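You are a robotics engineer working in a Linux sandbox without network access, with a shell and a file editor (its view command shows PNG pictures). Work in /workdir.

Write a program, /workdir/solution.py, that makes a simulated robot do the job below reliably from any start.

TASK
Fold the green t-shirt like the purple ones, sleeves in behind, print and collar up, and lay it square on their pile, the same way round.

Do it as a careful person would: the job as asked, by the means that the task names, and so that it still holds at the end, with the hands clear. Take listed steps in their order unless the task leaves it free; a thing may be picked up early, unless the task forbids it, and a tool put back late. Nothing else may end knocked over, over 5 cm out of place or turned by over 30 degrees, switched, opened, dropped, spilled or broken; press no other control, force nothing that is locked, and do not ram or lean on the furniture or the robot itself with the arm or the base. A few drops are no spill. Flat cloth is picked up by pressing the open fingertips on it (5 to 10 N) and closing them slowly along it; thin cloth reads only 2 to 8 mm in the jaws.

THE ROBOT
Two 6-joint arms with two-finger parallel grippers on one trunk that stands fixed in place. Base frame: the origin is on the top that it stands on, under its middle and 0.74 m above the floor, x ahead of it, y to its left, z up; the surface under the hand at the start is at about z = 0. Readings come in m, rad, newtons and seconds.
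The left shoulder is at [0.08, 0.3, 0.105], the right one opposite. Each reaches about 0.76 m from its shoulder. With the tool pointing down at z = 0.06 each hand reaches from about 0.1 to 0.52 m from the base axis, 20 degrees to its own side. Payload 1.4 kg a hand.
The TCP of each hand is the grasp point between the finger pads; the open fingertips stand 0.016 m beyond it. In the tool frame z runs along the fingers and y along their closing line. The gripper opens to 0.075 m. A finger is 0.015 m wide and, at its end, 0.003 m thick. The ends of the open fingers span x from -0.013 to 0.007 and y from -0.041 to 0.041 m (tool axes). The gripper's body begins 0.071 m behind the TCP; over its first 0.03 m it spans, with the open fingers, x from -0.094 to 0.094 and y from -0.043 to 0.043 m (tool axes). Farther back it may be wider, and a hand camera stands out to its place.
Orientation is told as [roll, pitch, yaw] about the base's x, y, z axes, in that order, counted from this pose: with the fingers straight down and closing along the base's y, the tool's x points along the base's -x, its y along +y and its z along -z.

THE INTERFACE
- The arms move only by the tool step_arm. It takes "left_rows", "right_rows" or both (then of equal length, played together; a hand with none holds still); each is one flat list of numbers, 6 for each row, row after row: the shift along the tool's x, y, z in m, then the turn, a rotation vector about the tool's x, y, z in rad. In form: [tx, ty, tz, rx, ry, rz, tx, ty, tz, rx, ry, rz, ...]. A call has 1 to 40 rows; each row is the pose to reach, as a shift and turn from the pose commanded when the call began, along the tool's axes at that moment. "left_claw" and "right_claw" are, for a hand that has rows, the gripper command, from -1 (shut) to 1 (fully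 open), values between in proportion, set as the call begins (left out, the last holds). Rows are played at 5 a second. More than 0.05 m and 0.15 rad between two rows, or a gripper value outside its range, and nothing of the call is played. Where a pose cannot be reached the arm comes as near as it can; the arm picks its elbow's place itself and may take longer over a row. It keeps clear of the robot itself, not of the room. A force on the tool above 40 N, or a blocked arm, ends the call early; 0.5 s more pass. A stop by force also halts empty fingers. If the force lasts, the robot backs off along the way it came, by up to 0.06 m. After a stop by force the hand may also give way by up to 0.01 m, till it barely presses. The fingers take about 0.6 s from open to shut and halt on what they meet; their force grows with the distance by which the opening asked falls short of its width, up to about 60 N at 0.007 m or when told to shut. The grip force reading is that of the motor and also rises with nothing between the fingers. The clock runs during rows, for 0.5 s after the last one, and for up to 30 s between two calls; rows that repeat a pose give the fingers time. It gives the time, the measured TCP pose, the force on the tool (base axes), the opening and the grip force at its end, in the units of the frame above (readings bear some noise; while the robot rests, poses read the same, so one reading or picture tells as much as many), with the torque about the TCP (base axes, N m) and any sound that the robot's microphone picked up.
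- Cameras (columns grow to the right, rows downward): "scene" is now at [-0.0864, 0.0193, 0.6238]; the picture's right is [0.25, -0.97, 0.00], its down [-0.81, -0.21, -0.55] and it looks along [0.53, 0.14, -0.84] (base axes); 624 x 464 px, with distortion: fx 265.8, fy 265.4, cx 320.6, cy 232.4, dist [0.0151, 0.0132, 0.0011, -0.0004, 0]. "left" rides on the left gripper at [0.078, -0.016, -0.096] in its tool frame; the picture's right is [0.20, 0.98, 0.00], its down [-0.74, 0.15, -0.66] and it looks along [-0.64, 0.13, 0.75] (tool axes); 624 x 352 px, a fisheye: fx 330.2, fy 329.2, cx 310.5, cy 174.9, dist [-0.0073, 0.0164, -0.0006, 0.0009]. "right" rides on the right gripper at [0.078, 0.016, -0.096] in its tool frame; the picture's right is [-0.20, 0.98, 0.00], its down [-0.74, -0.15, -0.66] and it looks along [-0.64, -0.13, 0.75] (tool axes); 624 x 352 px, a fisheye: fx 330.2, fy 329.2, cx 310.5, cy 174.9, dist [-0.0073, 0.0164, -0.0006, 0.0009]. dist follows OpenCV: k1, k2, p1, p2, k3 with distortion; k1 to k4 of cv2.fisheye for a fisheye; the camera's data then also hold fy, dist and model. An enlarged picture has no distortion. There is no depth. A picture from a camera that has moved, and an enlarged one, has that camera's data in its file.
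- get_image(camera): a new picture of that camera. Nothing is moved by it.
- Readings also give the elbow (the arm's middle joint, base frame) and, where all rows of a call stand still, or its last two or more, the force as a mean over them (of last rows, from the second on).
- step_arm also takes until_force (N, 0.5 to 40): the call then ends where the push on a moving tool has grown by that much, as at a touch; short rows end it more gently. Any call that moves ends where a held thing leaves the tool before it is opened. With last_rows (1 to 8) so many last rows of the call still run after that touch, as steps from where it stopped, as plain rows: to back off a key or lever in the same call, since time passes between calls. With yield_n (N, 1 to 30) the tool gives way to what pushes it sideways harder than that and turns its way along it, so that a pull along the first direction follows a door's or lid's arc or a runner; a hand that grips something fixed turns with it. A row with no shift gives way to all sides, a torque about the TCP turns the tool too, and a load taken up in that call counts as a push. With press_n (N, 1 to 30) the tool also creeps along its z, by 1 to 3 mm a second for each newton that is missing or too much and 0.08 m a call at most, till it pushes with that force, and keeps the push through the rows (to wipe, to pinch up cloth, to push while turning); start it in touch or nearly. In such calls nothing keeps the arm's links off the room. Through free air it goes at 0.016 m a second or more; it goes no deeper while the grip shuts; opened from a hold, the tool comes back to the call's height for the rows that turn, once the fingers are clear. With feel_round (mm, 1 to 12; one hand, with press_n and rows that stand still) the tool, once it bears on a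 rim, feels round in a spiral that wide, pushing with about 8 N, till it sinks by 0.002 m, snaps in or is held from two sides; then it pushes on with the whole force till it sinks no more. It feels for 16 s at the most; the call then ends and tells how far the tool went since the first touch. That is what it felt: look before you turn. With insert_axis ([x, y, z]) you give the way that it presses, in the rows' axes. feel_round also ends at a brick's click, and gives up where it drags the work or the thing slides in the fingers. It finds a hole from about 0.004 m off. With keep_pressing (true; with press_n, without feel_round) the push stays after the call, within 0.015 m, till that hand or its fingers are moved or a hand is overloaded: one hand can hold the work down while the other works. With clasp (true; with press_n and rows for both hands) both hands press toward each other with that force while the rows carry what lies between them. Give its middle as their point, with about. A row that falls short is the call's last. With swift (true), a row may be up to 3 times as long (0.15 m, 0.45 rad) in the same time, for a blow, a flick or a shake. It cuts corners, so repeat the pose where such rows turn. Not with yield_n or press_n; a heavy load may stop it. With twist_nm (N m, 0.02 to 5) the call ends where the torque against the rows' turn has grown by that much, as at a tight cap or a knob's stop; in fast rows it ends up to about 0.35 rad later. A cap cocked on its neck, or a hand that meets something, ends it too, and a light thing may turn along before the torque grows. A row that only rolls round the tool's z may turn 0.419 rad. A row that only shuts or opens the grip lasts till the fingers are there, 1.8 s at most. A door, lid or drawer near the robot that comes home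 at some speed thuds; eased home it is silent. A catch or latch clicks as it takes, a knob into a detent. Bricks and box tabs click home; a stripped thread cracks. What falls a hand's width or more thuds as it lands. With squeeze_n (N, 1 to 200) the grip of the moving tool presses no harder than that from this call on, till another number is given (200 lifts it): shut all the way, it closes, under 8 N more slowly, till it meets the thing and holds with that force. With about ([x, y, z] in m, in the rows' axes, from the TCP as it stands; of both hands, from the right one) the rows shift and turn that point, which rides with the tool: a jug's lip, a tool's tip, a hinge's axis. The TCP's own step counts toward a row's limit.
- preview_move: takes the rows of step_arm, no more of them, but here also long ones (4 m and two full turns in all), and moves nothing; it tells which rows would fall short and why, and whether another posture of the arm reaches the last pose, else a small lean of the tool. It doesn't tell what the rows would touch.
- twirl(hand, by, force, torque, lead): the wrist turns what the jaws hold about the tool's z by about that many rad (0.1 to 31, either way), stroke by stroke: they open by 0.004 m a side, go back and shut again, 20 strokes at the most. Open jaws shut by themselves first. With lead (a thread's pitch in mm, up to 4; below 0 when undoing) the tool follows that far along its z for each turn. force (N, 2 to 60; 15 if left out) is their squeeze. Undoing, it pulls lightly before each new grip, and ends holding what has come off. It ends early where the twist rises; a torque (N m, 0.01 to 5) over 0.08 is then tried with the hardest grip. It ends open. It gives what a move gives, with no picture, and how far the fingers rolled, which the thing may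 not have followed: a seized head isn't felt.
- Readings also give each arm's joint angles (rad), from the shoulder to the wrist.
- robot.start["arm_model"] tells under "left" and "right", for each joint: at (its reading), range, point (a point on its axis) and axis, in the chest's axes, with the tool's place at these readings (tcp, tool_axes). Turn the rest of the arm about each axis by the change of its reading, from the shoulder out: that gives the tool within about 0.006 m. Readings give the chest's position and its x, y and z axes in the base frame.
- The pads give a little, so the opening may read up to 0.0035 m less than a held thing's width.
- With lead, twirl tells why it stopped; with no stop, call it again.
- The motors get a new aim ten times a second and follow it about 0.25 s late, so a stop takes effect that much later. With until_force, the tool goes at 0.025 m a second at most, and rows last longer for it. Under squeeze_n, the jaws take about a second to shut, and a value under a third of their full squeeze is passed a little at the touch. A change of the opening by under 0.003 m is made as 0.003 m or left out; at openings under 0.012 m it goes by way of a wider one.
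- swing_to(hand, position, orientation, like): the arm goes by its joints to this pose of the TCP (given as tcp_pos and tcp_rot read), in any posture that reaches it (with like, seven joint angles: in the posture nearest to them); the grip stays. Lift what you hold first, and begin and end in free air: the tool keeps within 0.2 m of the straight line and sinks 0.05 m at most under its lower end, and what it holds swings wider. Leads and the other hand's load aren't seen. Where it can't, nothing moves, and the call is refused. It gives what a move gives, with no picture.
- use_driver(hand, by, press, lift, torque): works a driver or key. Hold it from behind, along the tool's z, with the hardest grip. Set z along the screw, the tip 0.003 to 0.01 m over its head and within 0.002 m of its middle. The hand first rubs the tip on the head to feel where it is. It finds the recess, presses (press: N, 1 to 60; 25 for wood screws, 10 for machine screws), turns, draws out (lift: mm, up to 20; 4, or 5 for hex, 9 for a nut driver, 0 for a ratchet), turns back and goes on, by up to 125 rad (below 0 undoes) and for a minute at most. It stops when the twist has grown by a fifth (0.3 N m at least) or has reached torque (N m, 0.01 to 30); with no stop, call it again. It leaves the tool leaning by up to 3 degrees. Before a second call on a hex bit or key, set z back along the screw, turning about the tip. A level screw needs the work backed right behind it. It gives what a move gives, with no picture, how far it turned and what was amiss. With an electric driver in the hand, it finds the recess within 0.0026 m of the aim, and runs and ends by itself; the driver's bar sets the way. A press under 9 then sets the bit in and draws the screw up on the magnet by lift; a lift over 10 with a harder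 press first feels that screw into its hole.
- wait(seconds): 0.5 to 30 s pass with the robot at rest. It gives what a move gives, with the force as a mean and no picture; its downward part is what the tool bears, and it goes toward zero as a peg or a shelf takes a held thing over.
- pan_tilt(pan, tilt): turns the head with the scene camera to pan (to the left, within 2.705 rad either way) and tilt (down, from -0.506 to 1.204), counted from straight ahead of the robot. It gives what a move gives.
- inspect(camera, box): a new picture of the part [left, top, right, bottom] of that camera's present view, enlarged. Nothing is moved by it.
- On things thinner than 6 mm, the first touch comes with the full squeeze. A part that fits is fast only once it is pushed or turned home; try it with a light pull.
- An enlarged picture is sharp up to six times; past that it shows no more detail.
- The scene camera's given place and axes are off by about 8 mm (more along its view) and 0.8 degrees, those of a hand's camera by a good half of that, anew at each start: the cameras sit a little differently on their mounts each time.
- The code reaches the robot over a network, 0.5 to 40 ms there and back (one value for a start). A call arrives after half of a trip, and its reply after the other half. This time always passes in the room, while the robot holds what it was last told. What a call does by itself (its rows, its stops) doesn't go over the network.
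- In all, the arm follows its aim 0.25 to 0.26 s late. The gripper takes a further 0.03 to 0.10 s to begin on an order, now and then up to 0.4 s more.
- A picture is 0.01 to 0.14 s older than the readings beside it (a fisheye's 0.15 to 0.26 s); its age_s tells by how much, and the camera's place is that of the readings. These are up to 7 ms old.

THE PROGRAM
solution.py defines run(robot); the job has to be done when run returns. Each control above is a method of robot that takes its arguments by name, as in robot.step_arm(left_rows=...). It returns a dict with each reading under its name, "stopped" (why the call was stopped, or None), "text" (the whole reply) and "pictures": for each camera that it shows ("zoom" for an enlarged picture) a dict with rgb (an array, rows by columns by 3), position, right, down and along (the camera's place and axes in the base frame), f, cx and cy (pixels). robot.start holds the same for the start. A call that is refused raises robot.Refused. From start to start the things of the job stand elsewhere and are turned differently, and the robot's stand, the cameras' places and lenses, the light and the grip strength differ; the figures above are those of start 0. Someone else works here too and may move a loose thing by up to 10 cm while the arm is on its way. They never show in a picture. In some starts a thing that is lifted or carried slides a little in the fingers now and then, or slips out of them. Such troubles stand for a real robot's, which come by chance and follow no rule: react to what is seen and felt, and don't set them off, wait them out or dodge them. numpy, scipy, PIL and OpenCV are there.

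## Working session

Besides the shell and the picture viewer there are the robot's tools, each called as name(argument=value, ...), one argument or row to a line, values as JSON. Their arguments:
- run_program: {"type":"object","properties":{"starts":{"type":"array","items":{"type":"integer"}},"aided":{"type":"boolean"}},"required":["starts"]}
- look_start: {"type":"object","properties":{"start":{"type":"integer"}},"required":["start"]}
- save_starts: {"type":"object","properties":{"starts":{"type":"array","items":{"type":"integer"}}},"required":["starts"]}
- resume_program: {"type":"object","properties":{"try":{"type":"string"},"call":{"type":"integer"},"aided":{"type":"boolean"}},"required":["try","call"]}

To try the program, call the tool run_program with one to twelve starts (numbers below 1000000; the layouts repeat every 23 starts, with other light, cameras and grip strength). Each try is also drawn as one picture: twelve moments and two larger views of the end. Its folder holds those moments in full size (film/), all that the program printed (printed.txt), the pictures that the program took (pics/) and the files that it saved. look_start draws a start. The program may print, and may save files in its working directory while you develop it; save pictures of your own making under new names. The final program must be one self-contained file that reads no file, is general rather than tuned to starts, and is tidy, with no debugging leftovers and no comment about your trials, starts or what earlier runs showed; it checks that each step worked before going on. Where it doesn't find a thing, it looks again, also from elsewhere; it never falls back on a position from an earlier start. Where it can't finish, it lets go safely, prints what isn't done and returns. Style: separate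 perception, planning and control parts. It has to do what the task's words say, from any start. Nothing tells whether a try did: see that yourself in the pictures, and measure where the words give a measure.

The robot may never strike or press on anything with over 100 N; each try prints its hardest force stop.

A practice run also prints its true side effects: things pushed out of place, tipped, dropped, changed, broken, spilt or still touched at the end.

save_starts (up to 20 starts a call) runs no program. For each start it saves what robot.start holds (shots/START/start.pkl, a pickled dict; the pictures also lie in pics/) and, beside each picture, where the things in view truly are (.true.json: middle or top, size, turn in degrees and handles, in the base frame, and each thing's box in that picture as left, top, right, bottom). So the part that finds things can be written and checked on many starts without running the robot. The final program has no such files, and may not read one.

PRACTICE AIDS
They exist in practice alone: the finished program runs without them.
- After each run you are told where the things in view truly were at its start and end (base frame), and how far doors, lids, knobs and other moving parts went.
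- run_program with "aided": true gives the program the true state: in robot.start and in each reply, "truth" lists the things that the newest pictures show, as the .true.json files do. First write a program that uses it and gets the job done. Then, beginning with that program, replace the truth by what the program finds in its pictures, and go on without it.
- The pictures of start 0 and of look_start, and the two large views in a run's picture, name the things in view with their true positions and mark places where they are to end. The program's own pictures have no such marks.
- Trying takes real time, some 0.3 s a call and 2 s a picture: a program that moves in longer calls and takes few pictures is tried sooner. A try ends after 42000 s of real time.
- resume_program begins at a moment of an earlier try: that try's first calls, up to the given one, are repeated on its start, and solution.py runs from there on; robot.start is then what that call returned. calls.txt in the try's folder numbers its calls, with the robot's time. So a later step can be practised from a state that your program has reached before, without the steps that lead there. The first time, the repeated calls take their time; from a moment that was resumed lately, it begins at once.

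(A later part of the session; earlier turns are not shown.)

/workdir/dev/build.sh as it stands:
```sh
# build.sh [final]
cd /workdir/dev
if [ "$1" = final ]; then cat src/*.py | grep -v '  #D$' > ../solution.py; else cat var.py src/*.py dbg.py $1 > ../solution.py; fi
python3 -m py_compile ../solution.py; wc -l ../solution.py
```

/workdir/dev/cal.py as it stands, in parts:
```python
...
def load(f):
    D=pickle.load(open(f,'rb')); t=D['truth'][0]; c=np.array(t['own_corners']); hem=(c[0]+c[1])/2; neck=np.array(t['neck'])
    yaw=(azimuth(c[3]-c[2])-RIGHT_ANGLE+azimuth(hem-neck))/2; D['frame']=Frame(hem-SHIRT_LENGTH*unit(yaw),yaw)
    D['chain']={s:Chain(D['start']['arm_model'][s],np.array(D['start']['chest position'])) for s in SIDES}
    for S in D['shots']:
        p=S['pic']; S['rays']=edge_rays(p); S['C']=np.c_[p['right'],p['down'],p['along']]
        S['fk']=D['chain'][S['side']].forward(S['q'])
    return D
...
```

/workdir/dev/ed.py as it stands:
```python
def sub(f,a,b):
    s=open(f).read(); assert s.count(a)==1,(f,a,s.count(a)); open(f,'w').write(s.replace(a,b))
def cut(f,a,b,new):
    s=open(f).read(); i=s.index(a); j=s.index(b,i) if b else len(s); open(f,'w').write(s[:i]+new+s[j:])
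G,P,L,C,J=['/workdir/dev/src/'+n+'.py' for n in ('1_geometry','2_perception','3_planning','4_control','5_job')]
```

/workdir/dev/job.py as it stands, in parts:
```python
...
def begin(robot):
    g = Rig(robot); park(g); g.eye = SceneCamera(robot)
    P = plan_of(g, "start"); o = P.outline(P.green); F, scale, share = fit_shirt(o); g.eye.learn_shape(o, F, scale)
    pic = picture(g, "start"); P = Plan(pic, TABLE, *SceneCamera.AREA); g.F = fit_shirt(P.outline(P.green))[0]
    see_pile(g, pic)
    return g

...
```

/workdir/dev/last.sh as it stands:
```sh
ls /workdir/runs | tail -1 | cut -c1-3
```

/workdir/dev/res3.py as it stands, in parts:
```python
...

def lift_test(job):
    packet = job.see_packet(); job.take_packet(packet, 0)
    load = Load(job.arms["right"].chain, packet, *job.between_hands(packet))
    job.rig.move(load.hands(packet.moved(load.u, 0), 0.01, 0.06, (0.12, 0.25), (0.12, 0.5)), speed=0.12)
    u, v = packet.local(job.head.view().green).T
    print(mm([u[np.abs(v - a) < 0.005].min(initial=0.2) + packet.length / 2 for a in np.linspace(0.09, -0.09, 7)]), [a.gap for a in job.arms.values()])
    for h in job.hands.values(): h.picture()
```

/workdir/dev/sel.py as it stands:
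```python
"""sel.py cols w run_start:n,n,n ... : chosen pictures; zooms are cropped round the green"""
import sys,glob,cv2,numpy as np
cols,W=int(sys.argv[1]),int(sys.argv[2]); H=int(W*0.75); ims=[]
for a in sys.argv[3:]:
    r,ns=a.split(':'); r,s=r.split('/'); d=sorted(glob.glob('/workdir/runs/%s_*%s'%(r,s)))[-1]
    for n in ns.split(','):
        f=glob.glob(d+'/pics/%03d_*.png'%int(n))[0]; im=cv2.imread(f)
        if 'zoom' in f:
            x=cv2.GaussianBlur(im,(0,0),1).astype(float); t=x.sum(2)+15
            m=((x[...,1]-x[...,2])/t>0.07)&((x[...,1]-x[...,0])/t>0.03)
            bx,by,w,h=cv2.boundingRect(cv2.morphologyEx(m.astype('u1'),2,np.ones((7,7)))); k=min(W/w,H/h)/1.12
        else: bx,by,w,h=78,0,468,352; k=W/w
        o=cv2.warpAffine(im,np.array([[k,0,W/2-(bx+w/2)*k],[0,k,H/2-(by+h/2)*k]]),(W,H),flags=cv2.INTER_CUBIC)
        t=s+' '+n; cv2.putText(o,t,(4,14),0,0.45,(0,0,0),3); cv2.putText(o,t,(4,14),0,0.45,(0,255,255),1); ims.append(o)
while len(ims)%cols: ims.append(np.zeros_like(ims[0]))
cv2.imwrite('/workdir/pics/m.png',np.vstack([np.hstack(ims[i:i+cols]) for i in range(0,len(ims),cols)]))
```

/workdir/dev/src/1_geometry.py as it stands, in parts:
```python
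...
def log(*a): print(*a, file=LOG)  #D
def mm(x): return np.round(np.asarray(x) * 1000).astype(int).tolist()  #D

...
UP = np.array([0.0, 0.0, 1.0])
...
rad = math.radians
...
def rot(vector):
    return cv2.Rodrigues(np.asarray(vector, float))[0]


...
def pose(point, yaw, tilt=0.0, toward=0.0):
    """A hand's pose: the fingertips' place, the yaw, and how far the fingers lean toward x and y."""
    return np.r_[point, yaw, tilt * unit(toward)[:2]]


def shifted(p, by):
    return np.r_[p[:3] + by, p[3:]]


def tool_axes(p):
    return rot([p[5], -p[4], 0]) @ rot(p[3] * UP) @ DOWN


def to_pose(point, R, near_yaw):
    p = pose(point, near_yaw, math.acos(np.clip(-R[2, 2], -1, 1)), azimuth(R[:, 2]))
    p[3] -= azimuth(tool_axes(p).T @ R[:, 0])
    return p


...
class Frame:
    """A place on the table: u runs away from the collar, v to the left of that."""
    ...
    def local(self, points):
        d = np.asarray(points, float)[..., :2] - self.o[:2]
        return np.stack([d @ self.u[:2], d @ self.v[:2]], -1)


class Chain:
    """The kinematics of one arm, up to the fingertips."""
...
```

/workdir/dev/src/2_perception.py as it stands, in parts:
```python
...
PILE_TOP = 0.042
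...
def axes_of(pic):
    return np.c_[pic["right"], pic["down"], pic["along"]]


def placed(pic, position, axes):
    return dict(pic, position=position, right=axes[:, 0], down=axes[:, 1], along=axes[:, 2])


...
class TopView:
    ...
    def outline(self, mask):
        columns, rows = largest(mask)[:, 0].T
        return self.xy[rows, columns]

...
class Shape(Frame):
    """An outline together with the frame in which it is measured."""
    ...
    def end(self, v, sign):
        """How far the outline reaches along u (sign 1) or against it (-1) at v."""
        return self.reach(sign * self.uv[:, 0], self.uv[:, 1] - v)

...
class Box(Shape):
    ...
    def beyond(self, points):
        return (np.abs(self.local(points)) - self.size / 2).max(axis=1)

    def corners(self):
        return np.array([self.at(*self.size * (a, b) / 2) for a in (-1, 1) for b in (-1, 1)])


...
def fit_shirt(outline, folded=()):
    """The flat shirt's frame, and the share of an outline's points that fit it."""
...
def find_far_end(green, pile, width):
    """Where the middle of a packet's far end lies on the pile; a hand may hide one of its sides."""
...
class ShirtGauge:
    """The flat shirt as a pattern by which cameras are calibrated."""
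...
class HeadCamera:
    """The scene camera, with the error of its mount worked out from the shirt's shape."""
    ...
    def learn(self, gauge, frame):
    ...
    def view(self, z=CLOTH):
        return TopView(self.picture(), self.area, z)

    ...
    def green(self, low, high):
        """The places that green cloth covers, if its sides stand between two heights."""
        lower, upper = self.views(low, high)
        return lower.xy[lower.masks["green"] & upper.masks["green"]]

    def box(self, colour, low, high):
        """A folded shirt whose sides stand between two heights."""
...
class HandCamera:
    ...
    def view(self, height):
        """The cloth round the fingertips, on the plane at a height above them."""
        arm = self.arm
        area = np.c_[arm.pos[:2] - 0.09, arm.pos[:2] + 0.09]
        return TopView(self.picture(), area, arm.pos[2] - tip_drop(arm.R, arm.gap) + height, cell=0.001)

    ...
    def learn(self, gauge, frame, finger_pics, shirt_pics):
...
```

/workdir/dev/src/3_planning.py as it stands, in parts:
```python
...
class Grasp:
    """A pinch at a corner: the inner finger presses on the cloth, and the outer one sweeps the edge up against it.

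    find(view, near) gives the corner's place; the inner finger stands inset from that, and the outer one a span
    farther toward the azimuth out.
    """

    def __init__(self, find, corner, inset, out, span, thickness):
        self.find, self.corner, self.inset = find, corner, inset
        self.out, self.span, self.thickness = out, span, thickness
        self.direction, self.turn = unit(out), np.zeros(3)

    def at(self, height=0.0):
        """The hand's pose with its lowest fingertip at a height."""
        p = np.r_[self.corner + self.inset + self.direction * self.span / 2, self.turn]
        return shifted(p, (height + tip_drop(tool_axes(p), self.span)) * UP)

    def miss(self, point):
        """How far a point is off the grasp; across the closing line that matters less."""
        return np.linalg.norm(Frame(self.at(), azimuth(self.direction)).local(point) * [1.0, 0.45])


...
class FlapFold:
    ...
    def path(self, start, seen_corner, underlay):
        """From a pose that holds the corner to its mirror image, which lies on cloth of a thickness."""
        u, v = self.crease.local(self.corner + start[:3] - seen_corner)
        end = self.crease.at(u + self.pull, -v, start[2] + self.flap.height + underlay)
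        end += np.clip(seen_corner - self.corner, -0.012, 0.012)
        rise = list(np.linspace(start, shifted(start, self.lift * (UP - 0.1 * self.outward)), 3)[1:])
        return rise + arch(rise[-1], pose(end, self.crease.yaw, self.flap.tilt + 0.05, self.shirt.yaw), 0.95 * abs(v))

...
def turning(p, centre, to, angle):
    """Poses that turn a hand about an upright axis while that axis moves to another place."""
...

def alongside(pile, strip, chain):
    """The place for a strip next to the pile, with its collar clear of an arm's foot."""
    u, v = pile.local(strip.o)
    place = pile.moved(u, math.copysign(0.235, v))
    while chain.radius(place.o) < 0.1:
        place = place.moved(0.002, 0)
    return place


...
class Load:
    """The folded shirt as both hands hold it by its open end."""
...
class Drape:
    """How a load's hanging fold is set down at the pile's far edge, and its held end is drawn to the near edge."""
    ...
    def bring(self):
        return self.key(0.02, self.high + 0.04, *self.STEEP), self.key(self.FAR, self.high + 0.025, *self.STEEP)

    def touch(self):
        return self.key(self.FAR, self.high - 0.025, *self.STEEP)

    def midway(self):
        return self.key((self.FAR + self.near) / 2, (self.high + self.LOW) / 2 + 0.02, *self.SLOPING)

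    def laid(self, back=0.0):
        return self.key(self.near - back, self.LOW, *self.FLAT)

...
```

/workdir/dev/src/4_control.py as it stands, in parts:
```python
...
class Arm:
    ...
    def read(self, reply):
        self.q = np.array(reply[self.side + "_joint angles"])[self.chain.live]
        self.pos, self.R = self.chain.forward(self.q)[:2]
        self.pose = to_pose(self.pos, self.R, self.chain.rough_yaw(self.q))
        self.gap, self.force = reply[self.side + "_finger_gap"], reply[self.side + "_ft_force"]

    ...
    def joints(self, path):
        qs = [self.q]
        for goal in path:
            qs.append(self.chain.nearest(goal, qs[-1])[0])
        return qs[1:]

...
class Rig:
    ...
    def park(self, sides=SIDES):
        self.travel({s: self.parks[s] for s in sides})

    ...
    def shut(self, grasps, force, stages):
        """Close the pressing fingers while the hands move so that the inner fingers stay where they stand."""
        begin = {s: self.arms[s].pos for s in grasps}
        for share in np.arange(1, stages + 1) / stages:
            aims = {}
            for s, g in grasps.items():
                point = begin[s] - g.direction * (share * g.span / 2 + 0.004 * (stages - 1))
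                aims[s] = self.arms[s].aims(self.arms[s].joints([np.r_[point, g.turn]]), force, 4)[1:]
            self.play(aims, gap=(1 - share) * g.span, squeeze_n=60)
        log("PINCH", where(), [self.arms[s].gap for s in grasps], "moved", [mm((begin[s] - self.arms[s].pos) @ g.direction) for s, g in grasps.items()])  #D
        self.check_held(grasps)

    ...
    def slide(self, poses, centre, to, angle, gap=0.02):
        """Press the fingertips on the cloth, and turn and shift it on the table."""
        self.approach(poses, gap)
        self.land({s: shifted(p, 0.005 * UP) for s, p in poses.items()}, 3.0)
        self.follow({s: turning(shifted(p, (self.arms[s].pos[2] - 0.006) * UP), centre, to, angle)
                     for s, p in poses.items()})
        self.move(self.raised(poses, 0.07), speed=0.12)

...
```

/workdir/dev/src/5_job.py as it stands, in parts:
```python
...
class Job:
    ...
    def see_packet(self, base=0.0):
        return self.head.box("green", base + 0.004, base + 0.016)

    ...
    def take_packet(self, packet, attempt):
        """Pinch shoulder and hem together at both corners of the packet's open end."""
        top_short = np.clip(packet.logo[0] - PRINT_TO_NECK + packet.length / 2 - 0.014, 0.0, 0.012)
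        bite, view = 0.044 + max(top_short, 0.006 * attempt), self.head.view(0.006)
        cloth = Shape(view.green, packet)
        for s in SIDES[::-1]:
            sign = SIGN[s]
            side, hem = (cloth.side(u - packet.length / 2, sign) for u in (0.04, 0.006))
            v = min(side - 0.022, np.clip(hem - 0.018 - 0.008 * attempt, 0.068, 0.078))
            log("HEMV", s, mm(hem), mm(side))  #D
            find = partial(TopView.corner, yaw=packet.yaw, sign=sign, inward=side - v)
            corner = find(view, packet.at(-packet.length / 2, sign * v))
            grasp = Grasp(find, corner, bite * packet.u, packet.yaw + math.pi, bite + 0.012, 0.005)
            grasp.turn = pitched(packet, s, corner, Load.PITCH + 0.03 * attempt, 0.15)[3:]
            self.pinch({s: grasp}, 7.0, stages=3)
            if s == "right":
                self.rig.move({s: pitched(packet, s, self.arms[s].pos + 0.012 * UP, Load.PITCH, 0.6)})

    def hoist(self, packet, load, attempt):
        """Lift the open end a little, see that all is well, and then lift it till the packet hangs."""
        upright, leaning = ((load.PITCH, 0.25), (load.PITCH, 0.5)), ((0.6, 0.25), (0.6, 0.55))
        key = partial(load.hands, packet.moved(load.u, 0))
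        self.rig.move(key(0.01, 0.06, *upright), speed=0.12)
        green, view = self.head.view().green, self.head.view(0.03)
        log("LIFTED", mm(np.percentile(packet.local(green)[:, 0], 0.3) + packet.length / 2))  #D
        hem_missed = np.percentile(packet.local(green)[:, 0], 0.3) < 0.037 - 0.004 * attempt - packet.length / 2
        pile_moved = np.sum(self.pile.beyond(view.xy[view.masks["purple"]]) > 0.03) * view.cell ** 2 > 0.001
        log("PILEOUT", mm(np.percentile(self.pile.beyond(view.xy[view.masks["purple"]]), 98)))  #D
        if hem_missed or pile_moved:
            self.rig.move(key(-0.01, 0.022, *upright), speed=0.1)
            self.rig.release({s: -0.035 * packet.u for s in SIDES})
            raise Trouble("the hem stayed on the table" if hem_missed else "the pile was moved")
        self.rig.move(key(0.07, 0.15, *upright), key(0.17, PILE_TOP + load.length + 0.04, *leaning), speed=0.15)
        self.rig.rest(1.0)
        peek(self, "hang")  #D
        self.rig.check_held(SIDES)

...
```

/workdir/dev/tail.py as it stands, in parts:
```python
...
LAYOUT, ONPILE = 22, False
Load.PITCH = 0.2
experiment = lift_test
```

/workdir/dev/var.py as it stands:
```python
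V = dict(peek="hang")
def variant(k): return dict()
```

resume_program(
  try="073_start2023",
  call=159,
)

```text
start 2023: the program ran to its end; ended at 235 s after 23 calls; force stops 0; side effects: night tee is still touched; picture: runs/077_start2023/film.png
truly, at the start (base frame, m): green t-shirt middle [0.322, 0.038, 0.002], its own corners (two of the hem, then the upper outer ends) [[0.576, 0.229, 0.002], [0.588, -0.136, 0.003], [0.204, -0.241, 0.003], [0.186, 0.308, 0.003]], the middle of its top edge [0.099, 0.03, 0.002], 100% lying open; folded purple t-shirt middle [0.407, 0.423, 0.031], turned 93.0 degrees; folded purple t-shirt middle [0.402, 0.417, 0.01], turned 91.0 degrees
truly, at the end (base frame, m): green t-shirt middle [0.324, -0.013, 0.012], its own corners (two of the hem, then the upper outer ends) [[0.247, -0.038, 0.02], [0.234, 0.029, 0.014], [0.298, -0.032, 0.005], [0.357, -0.02, 0.005]], the middle of its top edge [0.217, -0.018, 0.02], 27% lying open; folded purple t-shirt middle [0.402, 0.417, 0.01], turned 91.0 degrees; folded purple t-shirt middle [0.407, 0.423, 0.031], turned 93.0 degrees
ERR Trouble('stopped in row 3 (left hand): the held thing left the tool; the commanded pose is now the measured one')
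```

```bash
cd /workdir/dev; R=$(bash last.sh); ls -d ../runs/07[5-9]*; ls ../runs/${R}_*/pics/*.png | sed 's#.*/##' | tr '\n' ' '
```

```text
../runs/076_start2023
../runs/077_start2023
189_zoom.png 192_scene.png 193_zoom.png 194_zoom.png 200_right.png 212_left.png 
```

```bash
cd /workdir/dev; for r in 076 077; do grep " land \| shut \|^TIP\|^PINCH" ../runs/${r}_*/log.txt | sed 's/lift_test //; s/t=[0-9.]* //; s/stopped.*one/STOP/; s/gap 0.0/g/' | tr -d ',|' | tr -s ' ' | tr '\n' ';'; echo; done; ls ../runs/076*/pics/*.png | sed 's#.*/##' | tr '\n' ' '; uptime
```

```text
 land r [228 -77 25] F [0.0 -0.2 3.5] g558; land r [228 -75 12] F [-0.1 0.0 3.7] g558; land r [228 -76 6] F [0.0 0.0 8.0] g558; land r [227 -76 6] F [2.2 4.2 10.8] g558;TIP right [3 -7] [5 -5] z 1; land r [232 -81 29] F [-0.4 2.3 2.6] g558; land r [231 -83 13] F [-1.3 0.5 3.9] g558; land r [230 -83 5] F [-2.1 1.0 7.8] g558; land r [230 -83 5] F [-1.0 -1.1 10.8] g558;TIP right [2 -9] [1 -1] z 1; shut r [235 -85 5] F [-7.2 -1.8 12.9] g374; shut r [246 -86 6] F [-4.9 -1.5 13.8] g175; shut r [250 -85 6] F [-8.7 -1.0 15.2] g047;PINCH [0.0047] moved [20]; land l [228 85 25] F [2.2 0.7 3.6] g562; land l [231 82 13] F [1.7 0.8 3.8] g562; land l [230 81 8] F [1.7 -0.6 9.0] g562; land l [231 82 8] F [1.2 -1.3 11.1] g558;TIP left [-4 -5] [-4 -8] z 3; land l [226 77 27] F [1.7 -0.4 3.0] g562; land l [226 76 12] F [1.7 1.1 3.7] g562; land l [226 77 8] F [1.9 1.7 10.3] g562; land l [226 78 8] F [0.7 1.2 9.0] g558;TIP left [-5 -6] [-1 -5] z 3; shut l [232 79 7] F [-8.3 0.3 13.0] g367; shut l [241 79 8] F [-6.4 1.4 14.0] g191; shut l [248 79 8] F [-7.4 2.1 13.3] g047;PINCH [0.0047] moved [21];
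 land r [226 -77 27] F [0.0 0.1 2.9] g558; land r [227 -77 13] F [-0.1 -0.2 3.9] g558; land r [227 -77 8] F [-0.3 -2.3 9.1] g558; land r [226 -78 7] F [3.0 3.5 11.8] g558;TIP right [1 -6] [4 -3] z 1; shut r [222 -79 5] F [-7.5 -1.0 12.6] g378; shut r [239 -82 5] F [-4.5 0.3 12.1] g191; shut r [247 -82 6] F [-7.4 -2.1 12.3] g059;PINCH [0.0059] moved [22]; land l [229 83 27] F [0.8 0.1 3.7] g562; land l [231 81 13] F [1.1 0.9 5.3] g562; land l [230 80 10] F [0.1 0.6 10.3] g562; land l [230 82 10] F [0.8 1.7 10.8] g558;TIP left [-4 -6] [-3 -9] z 3; shut l [228 84 6] F [-8.6 1.9 12.2] g359; shut STOP;
188_zoom.png 191_scene.png 192_zoom.png 193_zoom.png 199_right.png 206_right.png 217_left.png 223_left.png 229_zoom.png 230_left.png 231_right.png  05:04:56 up 1 day,  8:19,  0 users,  load average: 0.01, 0.00, 0.00
```

```bash
cd /workdir/dev; cat > x9.py <<'EOF'
import glob,re,sys
for d in sorted(x for r in sys.argv[1:] for x in glob.glob('../runs/%s_*'%r)):
    try: L=open(d+'/log.txt').read().split('\n')
    except OSError: continue
    out=[]
    for i,l in enumerate(L):
        if re.match('PINCH (lay|<lam|lift)',l):
            prev=[x for x in L[:i-3] if ' land ' in x][-1]
            P=[list(map(int,re.search(r'\| . \[(.*?)\]',x).group(1).split(','))) for x in [prev]+L[i-3:i]]
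            out.append(prev.split('| ')[1][0]+' dx %d %d z %s g%s'%(P[1][0]-P[0][0],P[2][0]-P[0][0],''.join(str(min(p[2],9)) for p in P),L[i-1].split('gap 0.00')[-1][:2]))
        if l.startswith('LIFTED'): out.append(l[6:])
    if out and len(out)<4: print(d[8:].replace('_start',' '),*out)
EOF
python3 x9.py '0[5-7]?'; python3 sel.py 4 390 073/2023:195 076/2023:206,231,230
```

```text
050 1009 r dx 4 15 z 4455 g50 l dx 6 17 z 6677 g45  55
050 1013 r dx 7 17 z 6456 g48 l dx 6 16 z 9999 g53  47
051 1015 r dx 9 19 z 5566 g64 l dx 5 17 z 3233 g48  62
051 1016 r dx 9 18 z 7678 g60 l dx 5 15 z 6566 g64  53
051 1018 r dx 6 19 z 7567 g42 l dx 8 19 z 6678 g62  63
051 1019 r dx 7 17 z 6567 g64 l dx 6 17 z 8789 g46  45
051 1020 r dx 5 14 z 6455 g53 l dx 6 23 z 9789 g45  54
051 1021 r dx 5 16 z 8899 g63 l dx 6 14 z 7788 g58  55
055 1023 r dx 5 15 z 4455 g51 l dx 8 17 z 6667 g45  51
055 1024 r dx 8 15 z 5455 g48 l dx 6 17 z 5566 g51  54
055 1025 r dx 7 19 z 8677 g51 l dx 9 21 z 7678 g75  62
055 1026 r dx 6 15 z 6556 g51 l dx 4 15 z 4455 g51  50
055 1027 r dx 6 16 z 5566 g72 l dx 8 16 z 6567 g61  54
055 1028 r dx 5 16 z 6677 g52 l dx 7 17 z 5566 g63  55
065 1026 r dx 8 17 z 5456 g61 l dx 6 16 z 3345 g38  51
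065 1029 r dx 5 15 z 5466 g84 l dx 6 17 z 7678 g56  52
065 1045 r dx 6 16 z 5567 g56 l dx 3 12 z 8678 g43  53
065 1068 r dx 4 14 z 5566 g87 l dx -1 9 z 9799 g51  43
068 1030 r dx 9 17 z 5455 g40 l dx 8 19 z 5456 g57  53
068 1091 r dx 11 23 z 6567 g58 l dx 4 13 z 9999 g49  55
070 2004 r dx 6 16 z 4455 g77 l dx 6 16 z 7677 g41  51
070 2007 r dx 6 17 z 8889 g85 l dx 9 18 z 7778 g73  50
072 2004 r dx 6 17 z 6456 g64 l dx 6 19 z 8677 g49  50
076 2023 r dx 5 16 z 5566 g47 l dx 6 15 z 8788 g47
077 2023 r dx -4 13 z 7556 g59
```

View /workdir/pics/m.png

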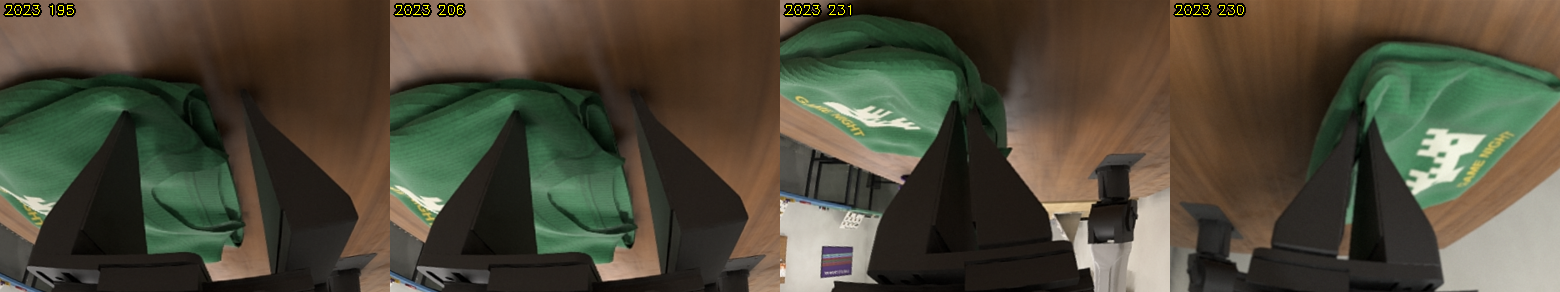

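```bash
cd /workdir/dev; python3 - <<'EOF'
from ed import *
sub(L,'''    farther toward the azimuth out.
    """

    def __init__(self, find, corner, inset, out, span, thickness):
        self.find, self.corner, self.inset = find, corner, inset
        self.out, self.span, self.thickness = out, span, thickness
''','''    farther toward the azimuth out. On thick cloth the closing hand rolls, so that the outer finger stays on the table.
    """

    def __init__(self, find, corner, inset, out, span, thickness, roll=0.0):
        self.find, self.corner, self.inset = find, corner, inset
        self.out, self.span, self.thickness, self.roll = out, span, thickness, roll
''')
sub(L,'''    def miss(self, point):''','''    def closing(self, begin, share):
        """The pose that keeps the inner finger in its place when the hand has closed by a share."""
        point = begin - self.direction * share * self.span / 2
        rolled = rot(self.roll * share ** 1.5 * np.cross(UP, self.direction))
        return to_pose(point, rolled @ tool_axes(self.at()), self.turn[0])

    def miss(self, point):''')
sub(C,'''        begin = {s: self.arms[s].pos for s in grasps}
        for share in np.arange(1, stages + 1) / stages:
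            aims = {}
            for s, g in grasps.items():
                point = begin[s] - g.direction * (share * g.span / 2 + 0.004 * (stages - 1))
                aims[s] = self.arms[s].aims(self.arms[s].joints([np.r_[point, g.turn]]), force, 4)[1:]
''','''        begin = {s: self.arms[s].pos - 0.004 * (stages - 1) * g.direction for s, g in grasps.items()}
        for share in np.arange(1, stages + 1) / stages:
            aims = {}
            for s, g in grasps.items():
                aims[s] = self.arms[s].aims(self.arms[s].joints([g.closing(begin[s], share)]), force, 4)[1:]
''')
sub(J,'bite + 0.012, 0.005)','bite + 0.012, 0.005, roll=V["roll"])')
sub(J,'Load.PITCH + 0.03 * attempt','Load.PITCH')
EOF
cat > exp.py <<'EOF'
LAYOUT, ONPILE = 22, False
V["roll"] = 0.25
experiment = lift_test
EOF
cat res3.py exp.py > tail.py; bash build.sh tail.py
```

```text
1480 ../solution.py
```

resume_program(
  try="073_start2023",
  call=159,
)

```text
start 2023: the program ran to its end; ended at 238 s after 28 calls; force stops 0; side effects: night tee is still touched; picture: runs/078_start2023/film.png
truly, at the start (base frame, m): green t-shirt middle [0.322, 0.038, 0.002], its own corners (two of the hem, then the upper outer ends) [[0.576, 0.229, 0.002], [0.588, -0.136, 0.003], [0.204, -0.241, 0.003], [0.186, 0.308, 0.003]], the middle of its top edge [0.099, 0.03, 0.002], 100% lying open; folded purple t-shirt middle [0.407, 0.423, 0.031], turned 93.0 degrees; folded purple t-shirt middle [0.402, 0.417, 0.01], turned 91.0 degrees
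truly, at the end (base frame, m): green t-shirt middle [0.333, -0.013, 0.022], its own corners (two of the hem, then the upper outer ends) [[0.26, -0.038, 0.058], [0.264, 0.03, 0.058], [0.302, -0.031, 0.011], [0.362, -0.022, 0.005]], the middle of its top edge [0.242, -0.012, 0.072], 25% lying open; folded purple t-shirt middle [0.402, 0.417, 0.01], turned 91.0 degrees; folded purple t-shirt middle [0.407, 0.423, 0.031], turned 93.0 degrees
[74, 62, 54, 52, 54, 55, 63] [0.0043, 0.0051]
```

```bash
cd /workdir/dev; R=$(bash last.sh); python3 x9.py $R; ls ../runs/${R}_*/pics/*.png | sed 's#.*/##' | tr '\n' ' '
```

```text
078 2023 r dx 7 14 z 6455 g59 l dx 4 15 z 8778 g43
189_zoom.png 192_scene.png 193_zoom.png 194_zoom.png 200_right.png 212_left.png 217_zoom.png 218_left.png 219_right.png 
```

```bash
cd /workdir/dev; python3 sel.py 4 390 076/2023:229 078/2023:217,219,218; for r in 076 078; do grep -A12 "^PINCH" ../runs/${r}_*/log.txt | grep "| l .*| r" | tail -1 | cut -c1-150; done
```

```text
  lift_test lift_test t=247.2  | l [269, 82, 60] F [-1.9, -1.3, -4.4] gap 0.0047 | r [253, -88, 61] F [3.0, -1.5, -4.7] gap 0.0047
  lift_test lift_test t=237.4  | l [279, 84, 57] F [-3.3, 2.1, -3.6] gap 0.0043 | r [259, -81, 62] F [-1.6, -5.2, -4.3] gap 0.0051
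```

View /workdir/pics/m.png

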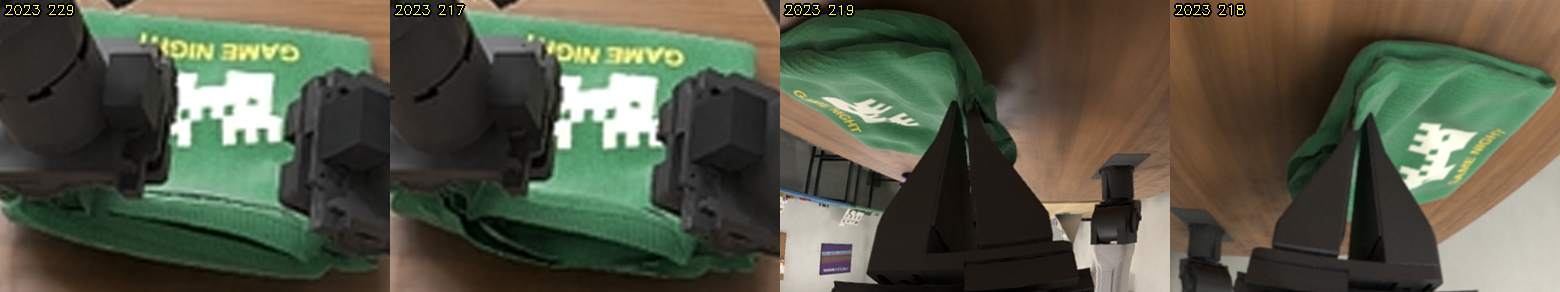

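```bash
cd /workdir/dev; cp old/src073/* src/; cat > x10.py <<'EOF'
import glob,re,numpy as np
N=lambda s:list(map(float,re.findall(r'-?[\d.]+',s)))
out=[]
for d in sorted(glob.glob('../runs/0[5-7]?_*')):
    try: L=open(d+'/log.txt').read().split('\n')
    except OSError: continue
    for i,l in enumerate(L):
        if l.startswith('LIFTED'):
            b=N([x for x in L[:i] if x.startswith('BOX green')][-1]); sp=N([x for x in L[:i] if x.startswith('SPAN')][-1])
            h=[x for x in L[:i] if '| l' in x and '| r' in x][-1]; P=np.mean([N(m) for m in re.findall(r'\| . \[(.*?)\]',h)],0)
            a=np.radians(b[2]); u=(P[0]-b[0])*np.cos(a)+(P[1]-b[1])*np.sin(a)+b[3]/2; e=N(l)[0]
            out.append((e,'%s:%d/%d/%d'%(d[-4:],e,e-sp[0]-b[3]/2,e-u)))
print(*[o for _,o in sorted(out)])
EOF
python3 x10.py
```

```text
1068:43/13/4 1019:45/10/-1 1013:47/11/0 1022:50/5/-3 1026:50/14/1 2004:50/11/-2 2007:50/14/2 1023:51/17/4 1026:51/18/5 2004:51/18/5 1029:52/20/7 1016:53/17/6 1030:53/17/4 1045:53/19/7 1020:54/16/3 1024:54/21/7 1027:54/19/6 1009:55/19/6 1021:55/20/9 1028:55/19/7 1091:55/15/4 1015:62/24/11 1025:62/18/5 1018:63/22/12
```

```bash
cd /workdir/dev; python3 - <<'EOF'
from ed import *
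sub(J,'Load.PITCH + 0.03 * attempt','Load.PITCH + 0.012 * attempt')
sub(J,'< 0.037 - 0.004 * attempt','< 0.042 - 0.004 * attempt')
sub(L,'''def alongside(pile, strip, chain):''','''def tug(packet, pile):
    """The pose by which a packet is drawn square on the pile, at the corner that leads the way, and its shift."""
    def shift(uv):
        return pile.at(*uv) - packet.at(*uv)

    uv = max(product((-0.075, 0.085), (-0.06, 0.06)), key=lambda uv: shift(uv) @ (pile.at(*uv) - pile.o))
    return pose(packet.at(*uv, PILE_TOP), packet.yaw, 0.1, packet.yaw), shift(uv)


def alongside(pile, strip, chain):''')
EOF
cat > exp.py <<'EOF'
LAYOUT, ONPILE = 15, True
def experiment(job):
    for k in range(3):
        packet = job.see_packet(PILE_TOP)
        print(mm(job.pile.local(packet.o)), "%.1f" % math.degrees(packet.yaw - job.pile.yaw), mm(packet.size), mm(packet.sticks_out), mm(job.pile.local(packet.corners()) - job.pile.local(job.pile.corners())))
        if k == 2: break
        p, d = tug(packet, job.pile); print(mm(packet.local(p)), mm(job.pile.local(job.pile.o + d)))
        job.rig.slide({"left": p}, packet.o, packet.o + d, 0.0, gap=0.04)
        job.rig.park(["left"])
EOF
cat res3.py exp.py > tail.py; bash build.sh tail.py
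```

```text
1490 ../solution.py
```

resume_program(
  try="073_start2016",
  call=225,
)

```text
start 2016: the program ran to its end; ended at 325 s after 22 calls; force stops 0; side effects: none; picture: runs/079_start2016/film.png
truly, at the start (base frame, m): green t-shirt middle [0.317, 0.042, 0.002], its own corners (two of the hem, then the upper outer ends) [[0.59, 0.204, 0.002], [0.562, -0.16, 0.003], [0.169, -0.222, 0.003], [0.211, 0.326, 0.003]], the middle of its top edge [0.094, 0.059, 0.002], 100% lying open; folded purple t-shirt middle [0.465, 0.418, 0.031], turned 78.0 degrees; folded purple t-shirt middle [0.458, 0.413, 0.01], turned 75.0 degrees
truly, at the end (base frame, m): green t-shirt middle [0.455, 0.415, 0.053], its own corners (two of the hem, then the upper outer ends) [[0.352, 0.426, 0.055], [0.392, 0.488, 0.054], [0.441, 0.387, 0.061], [0.496, 0.381, 0.047]], the middle of its top edge [0.346, 0.439, 0.057], 27% lying open; folded purple t-shirt middle [0.462, 0.417, 0.031], turned 78.0 degrees; folded purple t-shirt middle [0.456, 0.412, 0.01], turned 75.0 degrees
[-10, -4] -6.2 [221, 217] 11 [[-14, 6], [9, 10], [-30, -17], [-6, -14]]
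[85, 60] [4, 13]
[-11, -3] -5.5 [219, 218] 11 [[-13, 5], [8, 9], [-29, -16], [-9, -12]]
[85, 60] [5, 12]
[-11, -4] -5.6 [220, 217] 11 [[-13, 5], [8, 9], [-29, -16], [-8, -13]]
```

```bash
cd /workdir/dev; R=$(bash last.sh); python3 fin.py 3 400 "$R#-3,-2,-1"; grep " land \| slide " ../runs/${R}_*/log.txt | sed 's/experiment //; s/t=[0-9.]* //; s/gap.*//' | tr -d ',|' | tr -s ' ' | tr '\n' ';'
```

```text
 land l [546 471 72] F [-13.3 -6.4 -4.2] ; land l [556 471 63] F [-6.6 -0.5 0.0] ; land l [553 473 56] F [-0.1 -0.1 3.3] ; land l [553 471 53] F [12.5 3.6 11.3] ; slide l [562 482 86] F [-2.3 0.7 -1.2] ; slide l [561 482 147] F [14.1 5.8 6.3] ; land l [544 472 67] F [-2.1 -0.9 1.3] ; land l [553 473 60] F [-6.4 -0.6 1.2] ; land l [553 473 53] F [6.9 2.8 9.0] ; land l [552 473 53] F [-8.8 -2.7 4.4] ; slide l [558 481 75] F [13.9 5.0 3.7] ; slide l [564 484 139] F [4.6 2.2 -2.4] ;
```

View /workdir/pics/m.png

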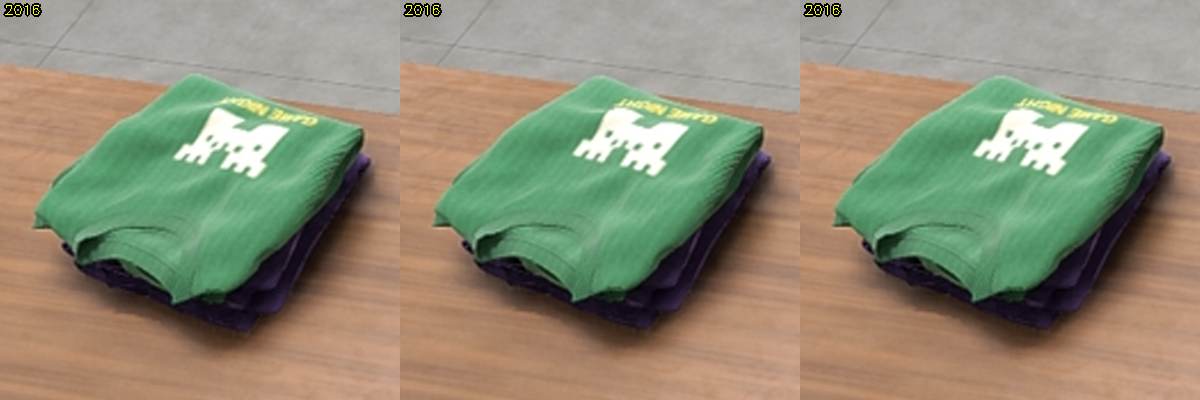

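```bash
cd /workdir/dev; python3 - <<'EOF'
from ed import *
sub(C,'turning(shifted(p, (self.arms[s].pos[2] - 0.006) * UP), centre, to, angle)','turning(np.r_[p[:2], self.arms[s].pos[2] - 0.006, p[3:]], centre, to, angle)')
sub(L,'''    uv = max(product((-0.075, 0.085), (-0.06, 0.06)), key=lambda uv: shift(uv) @ (pile.at(*uv) - pile.o))
''','''    def lead(uv):
        return np.linalg.norm(shift(uv)) + 4 * shift(uv) @ (pile.at(*uv) - pile.o)

    uv = max(product((-0.075, 0.08), (-0.055, 0.055)), key=lead)
''')
EOF
bash build.sh tail.py
```

```text
1493 ../solution.py
```

resume_program(
  try="073_start2016",
  call=225,
)

```text
start 2016: the program ran to its end; ended at 317 s after 22 calls; force stops 0; side effects: none; picture: runs/080_start2016/film.png
truly, at the start (base frame, m): green t-shirt middle [0.317, 0.042, 0.002], its own corners (two of the hem, then the upper outer ends) [[0.59, 0.204, 0.002], [0.562, -0.16, 0.003], [0.169, -0.222, 0.003], [0.211, 0.326, 0.003]], the middle of its top edge [0.094, 0.059, 0.002], 100% lying open; folded purple t-shirt middle [0.465, 0.418, 0.031], turned 78.0 degrees; folded purple t-shirt middle [0.458, 0.413, 0.01], turned 75.0 degrees
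truly, at the end (base frame, m): green t-shirt middle [0.459, 0.413, 0.054], its own corners (two of the hem, then the upper outer ends) [[0.353, 0.425, 0.055], [0.392, 0.488, 0.054], [0.444, 0.384, 0.061], [0.496, 0.381, 0.047]], the middle of its top edge [0.353, 0.425, 0.058], 27% lying open; folded purple t-shirt middle [0.463, 0.417, 0.031], turned 78.0 degrees; folded purple t-shirt middle [0.456, 0.412, 0.01], turned 75.0 degrees
[-10, -4] -6.1 [221, 217] 11 [[-14, 6], [9, 9], [-30, -17], [-7, -14]]
[80, -55] [17, 12]
[-9, -4] -6.9 [220, 217] 9 [[-14, 8], [12, 10], [-30, -19], [-4, -16]]
[80, -55] [16, 13]
[-8, -5] -7.6 [222, 218] 9 [[-15, 8], [14, 12], [-30, -21], [-1, -18]]
```

```bash
cd /workdir/dev; R=$(bash last.sh); python3 fin.py 3 400 "$R#-3,-2,-1"; grep " land \| slide " ../runs/${R}_*/log.txt | sed 's/experiment //; s/t=[0-9.]* //; s/gap.*//' | tr -d ',|' | tr -s ' ' | tr '\n' ';'
```

```text
 land l [504 365 66] F [4.0 -0.3 3.9] ; land l [503 365 54] F [14.0 1.9 4.3] ; land l [503 365 53] F [12.5 1.1 6.8] ; land l [503 363 51] F [0.8 -0.1 6.9] ; slide l [521 370 53] F [-18.1 -4.2 -0.6] ; slide l [521 369 123] F [6.6 1.2 2.3] ; land l [507 363 66] F [13.6 1.2 3.7] ; land l [506 364 55] F [15.2 2.6 5.8] ; land l [506 363 53] F [15.2 1.8 9.1] ; land l [506 363 52] F [-2.6 -0.2 4.7] ; slide l [520 369 52] F [-17.7 -3.4 0.4] ; slide l [519 368 117] F [3.4 0.8 -2.1] ;
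```

View /workdir/pics/m.png

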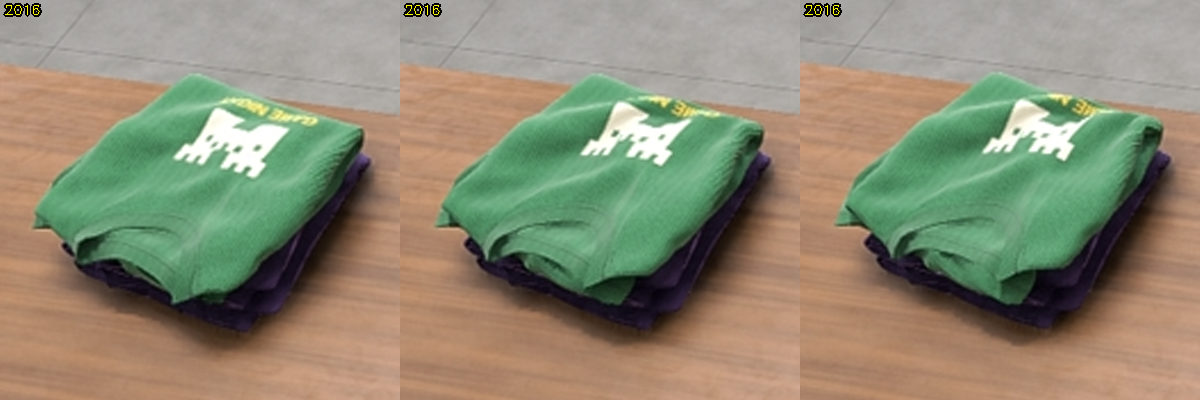

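```bash
cd /workdir/dev; python3 - <<'EOF'
from ed import *
cut(L,'def tug(packet, pile):','def alongside(','')
EOF
diff old/src073 src; cat > x11.py <<'EOF'
import glob,pickle,numpy as np
V={}
src="".join(l for f in sorted(glob.glob('src/*.py')) for l in open(f) if not l.rstrip('\n').endswith('  #D'))
exec(src)
st=pickle.load(open('../shots/2016/start.pkl','rb')); ch=Chain(st['arm_model']['right'],np.array(st['chest position']))
E=eval([l for l in open('../runs/074_start2016/log.txt') if l.startswith('ERRS')][-1][5:])
piles={'15e':(465,418,78),15:(465,418,78),0:(460,408,89),5:(461,394,88),6:(489,350,86),16:(467,372,82),19:(456,347,79),20:(431,410,80),18:(392,434,90),22:(407,423,93),13:(431,390,88)}
class Pk: length=0.231; width=0.203
for k,(x,y,a) in piles.items():
    ch.error=np.array(E['right'][0]) if k=='15e' else np.zeros(9)
    pile=Frame(np.array([x+10,y-1])/1000,rad(a-92.5)); ld=Load(ch,Pk,-0.073,0,0.074); d=Drape(pile,ld)
    print(k,[np.round(1000*pile.local(p['right'])).astype(int).tolist() for p in (d.bring()[1],d.touch(),d.midway())],end=' | ')
EOF
python3 x11.py; sed -n '186,195p' ../runs/073_start2016/calls.txt | tr '\n' ';'
```

```text
diff old/src073/4_control.py src/4_control.py
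187c187
<         self.follow({s: turning(shifted(p, (self.arms[s].pos[2] - 0.006) * UP), centre, to, angle)
---
>         self.follow({s: turning(np.r_[p[:2], self.arms[s].pos[2] - 0.006, p[3:]], centre, to, angle)
diff old/src073/5_job.py src/5_job.py
228c228
<             grasp.turn = pitched(packet, s, corner, Load.PITCH + 0.03 * attempt, 0.15)[3:]
---
>             grasp.turn = pitched(packet, s, corner, Load.PITCH + 0.012 * attempt, 0.15)[3:]
240c240
<         hem_missed = np.percentile(packet.local(green)[:, 0], 0.3) < 0.037 - 0.004 * attempt - packet.length / 2
---
>         hem_missed = np.percentile(packet.local(green)[:, 0], 0.3) < 0.042 - 0.004 * attempt - packet.length / 2
15e [[75, -87], [93, -82], [10, -79]] | 15 [[57, -91], [75, -87], [10, -79]] | 0 [[54, -92], [69, -88], [10, -79]] | 5 [[72, -87], [87, -83], [10, -79]] | 6 [[96, -81], [105, -79], [10, -79]] | 16 [[105, -79], [105, -79], [10, -79]] | 19 [[105, -79], [105, -79], [10, -79]] | 20 [[96, -81], [105, -79], [10, -79]] | 18 [[75, -86], [90, -83], [10, -79]] | 22 [[72, -87], [84, -84], [10, -79]] | 13 [[99, -80], [105, -79], [10, -79]] | 186 234.7 s step_arm;187 234.7 s inspect;188 234.7 s inspect;189 237.3 s step_arm;190 238.8 s wait;191 243.5 s step_arm;192 244.9 s step_arm;193 247.7 s step_arm;194 247.7 s inspect;195 248.9 s step_arm;
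```

```bash
cd /workdir/dev; cat > x12.py <<'EOF'
"""drape measurements and final corners from the pictures of final-build runs (head camera recalibrated offline)"""
import sys,glob,os,numpy as np,cv2,math
V={}
src="".join(l for f in sorted(glob.glob('src/*.py')) for l in open(f) if not l.rstrip('\n').endswith('  #D'))
exec(src)
from per0 import load
mm=lambda x: str(np.round(np.asarray(x)*1000).astype(int).tolist()).replace(',','')
gauge=ShirtGauge()
for d in [d for r in sys.argv[1:] for d in sorted(glob.glob('../runs/%s*'%r))]:
    fs=sorted(glob.glob(d+'/pics/*.png')); kinds=[os.path.basename(f)[4:-4] for f in fs]; Z=[i for i,k in enumerate(kinds) if k=='zoom']
    H=HeadCamera.__new__(HeadCamera); H.area=np.array([[0,0.7],[-0.7,0.65]]); H.error=np.zeros(6)
    def use(i):
        pic=load(fs[i]); H.picture=lambda:placed(pic,pic['position']+H.error[:3],rot(H.error[3:])@axes_of(pic))
    use(Z[2]); v=H.view(); H.learn(gauge,fit_shirt(v.outline(v.masks['green']))[0])
    k=max(i for i in range(1,len(fs)-1) if kinds[i-1:i+2]==['left','zoom','zoom']); j=Z.index(k)
    use(Z[j-1]); pile=H.box('purple',0.008,0.03); pk=H.box('green',0.004,0.016); H.area=np.c_[pile.o[:2]-0.22,pile.o[:2]+0.22]; out=[]
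    for i in Z[j+2+os.path.exists(d+'/log.txt'):-2]:
        use(i); g=H.green(PILE_TOP+0.004,PILE_TOP+0.02); laid=Shape(g,pile)
        try: out.append(mm([*find_far_end(g,pile,pk.width),laid.end(0.07,1)-laid.end(-0.07,1)]))
        except Trouble: out.append('-')
    use(Z[-1])
    try: b=H.box('green',PILE_TOP+0.004,PILE_TOP+0.016)
    except Trouble: print(d[-4:],'not on pile'); continue
    print(d[-4:],*out,'=>',mm(pile.local(b.o)),'%.0fdeg'%math.degrees(b.yaw-pile.yaw),mm(b.size-pile.size),'off',mm(np.abs(pile.local(b.corners())-pile.local(pile.corners())).max()),'out',mm(b.sticks_out),'over',mm(pile.beyond(b.outline).max()))
EOF
python3 x12.py 069 073
```

```text
2001 [111 -8 0] [107 -6 -14] [107 -2 -23] => [-5 0] 0deg [-4 17] off 8 out 8 over 16
2002 [111 -2 -20] => [2 -1] -1deg [-2 7] off 6 out 8 over 11
2003 [119 -4 0] => [6 -6] 1deg [-1 -1] off 8 out 13 over 10
2004 [117 -16 -34] [139 -8 -39] [129 -10 -40] => [0 -16] 8deg [-10 31] off 46 out 16 over 41
2005 [110 -7 9] [111 0 1] => [-2 0] -1deg [-2 2] off 5 out 7 over 9
2006 [123 8 -28] [118 3 -19] => [7 -1] 2deg [-1 10] off 11 out 8 over 13
2007 not on pile
2008 [117 17 -19] [113 4 0] [113 4 1] => [1 6] -2deg [-5 0] off 10 out 11 over 12
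2009 [110 9 -28] [111 3 -21] => [-1 1] 4deg [-1 13] off 15 out 9 over 12
2010 [132 7 -6] [132 0 6] => [4 4] -2deg [7 7] off 11 out 15 over 15
2011 - => [3 2] -1deg [1 11] off 9 out 14 over 13
2012 [101 -18 -15] [108 0 -17] => [-4 -3] 3deg [-2 13] off 15 out 5 over 14
2013 [113 -17 -18] [128 13 -41] [119 1 -34] => [4 0] 4deg [-8 11] off 15 out 14 over 20
2014 [111 1 -3] => [-2 -1] 2deg [-5 -2] off 8 out 11 over 11
2015 [116 -8 -2] [116 -2 -6] => [2 -3] 1deg [0 1] off 5 out 9 over 8
2016 [99 -1 7] => [-11 -4] -6deg [-14 4] off 30 out 11 over 20
2017 [121 4 -10] => [4 0] 2deg [5 3] off 11 out 11 over 10
2018 [118 -5 -1] => [3 -4] -0deg [0 9] off 9 out 11 over 16
2019 [120 0 -16] => [6 3] -2deg [-5 5] off 12 out 6 over 11
2020 [122 8 -11] [122 6 -6] => [7 5] 0deg [1 0] off 8 out 10 over 10
2021 [119 11 -7] [117 2 5] => [1 5] -2deg [-4 7] off 12 out 9 over 11
2022 [121 16 -8] [119 3 3] => [4 5] -1deg [-4 6] off 10 out 13 over 13
2023 [116 -16 -3] [117 -7 -26] [146 1 -35] => [-7 3] 6deg [-11 26] off 27 out 15 over 21
```

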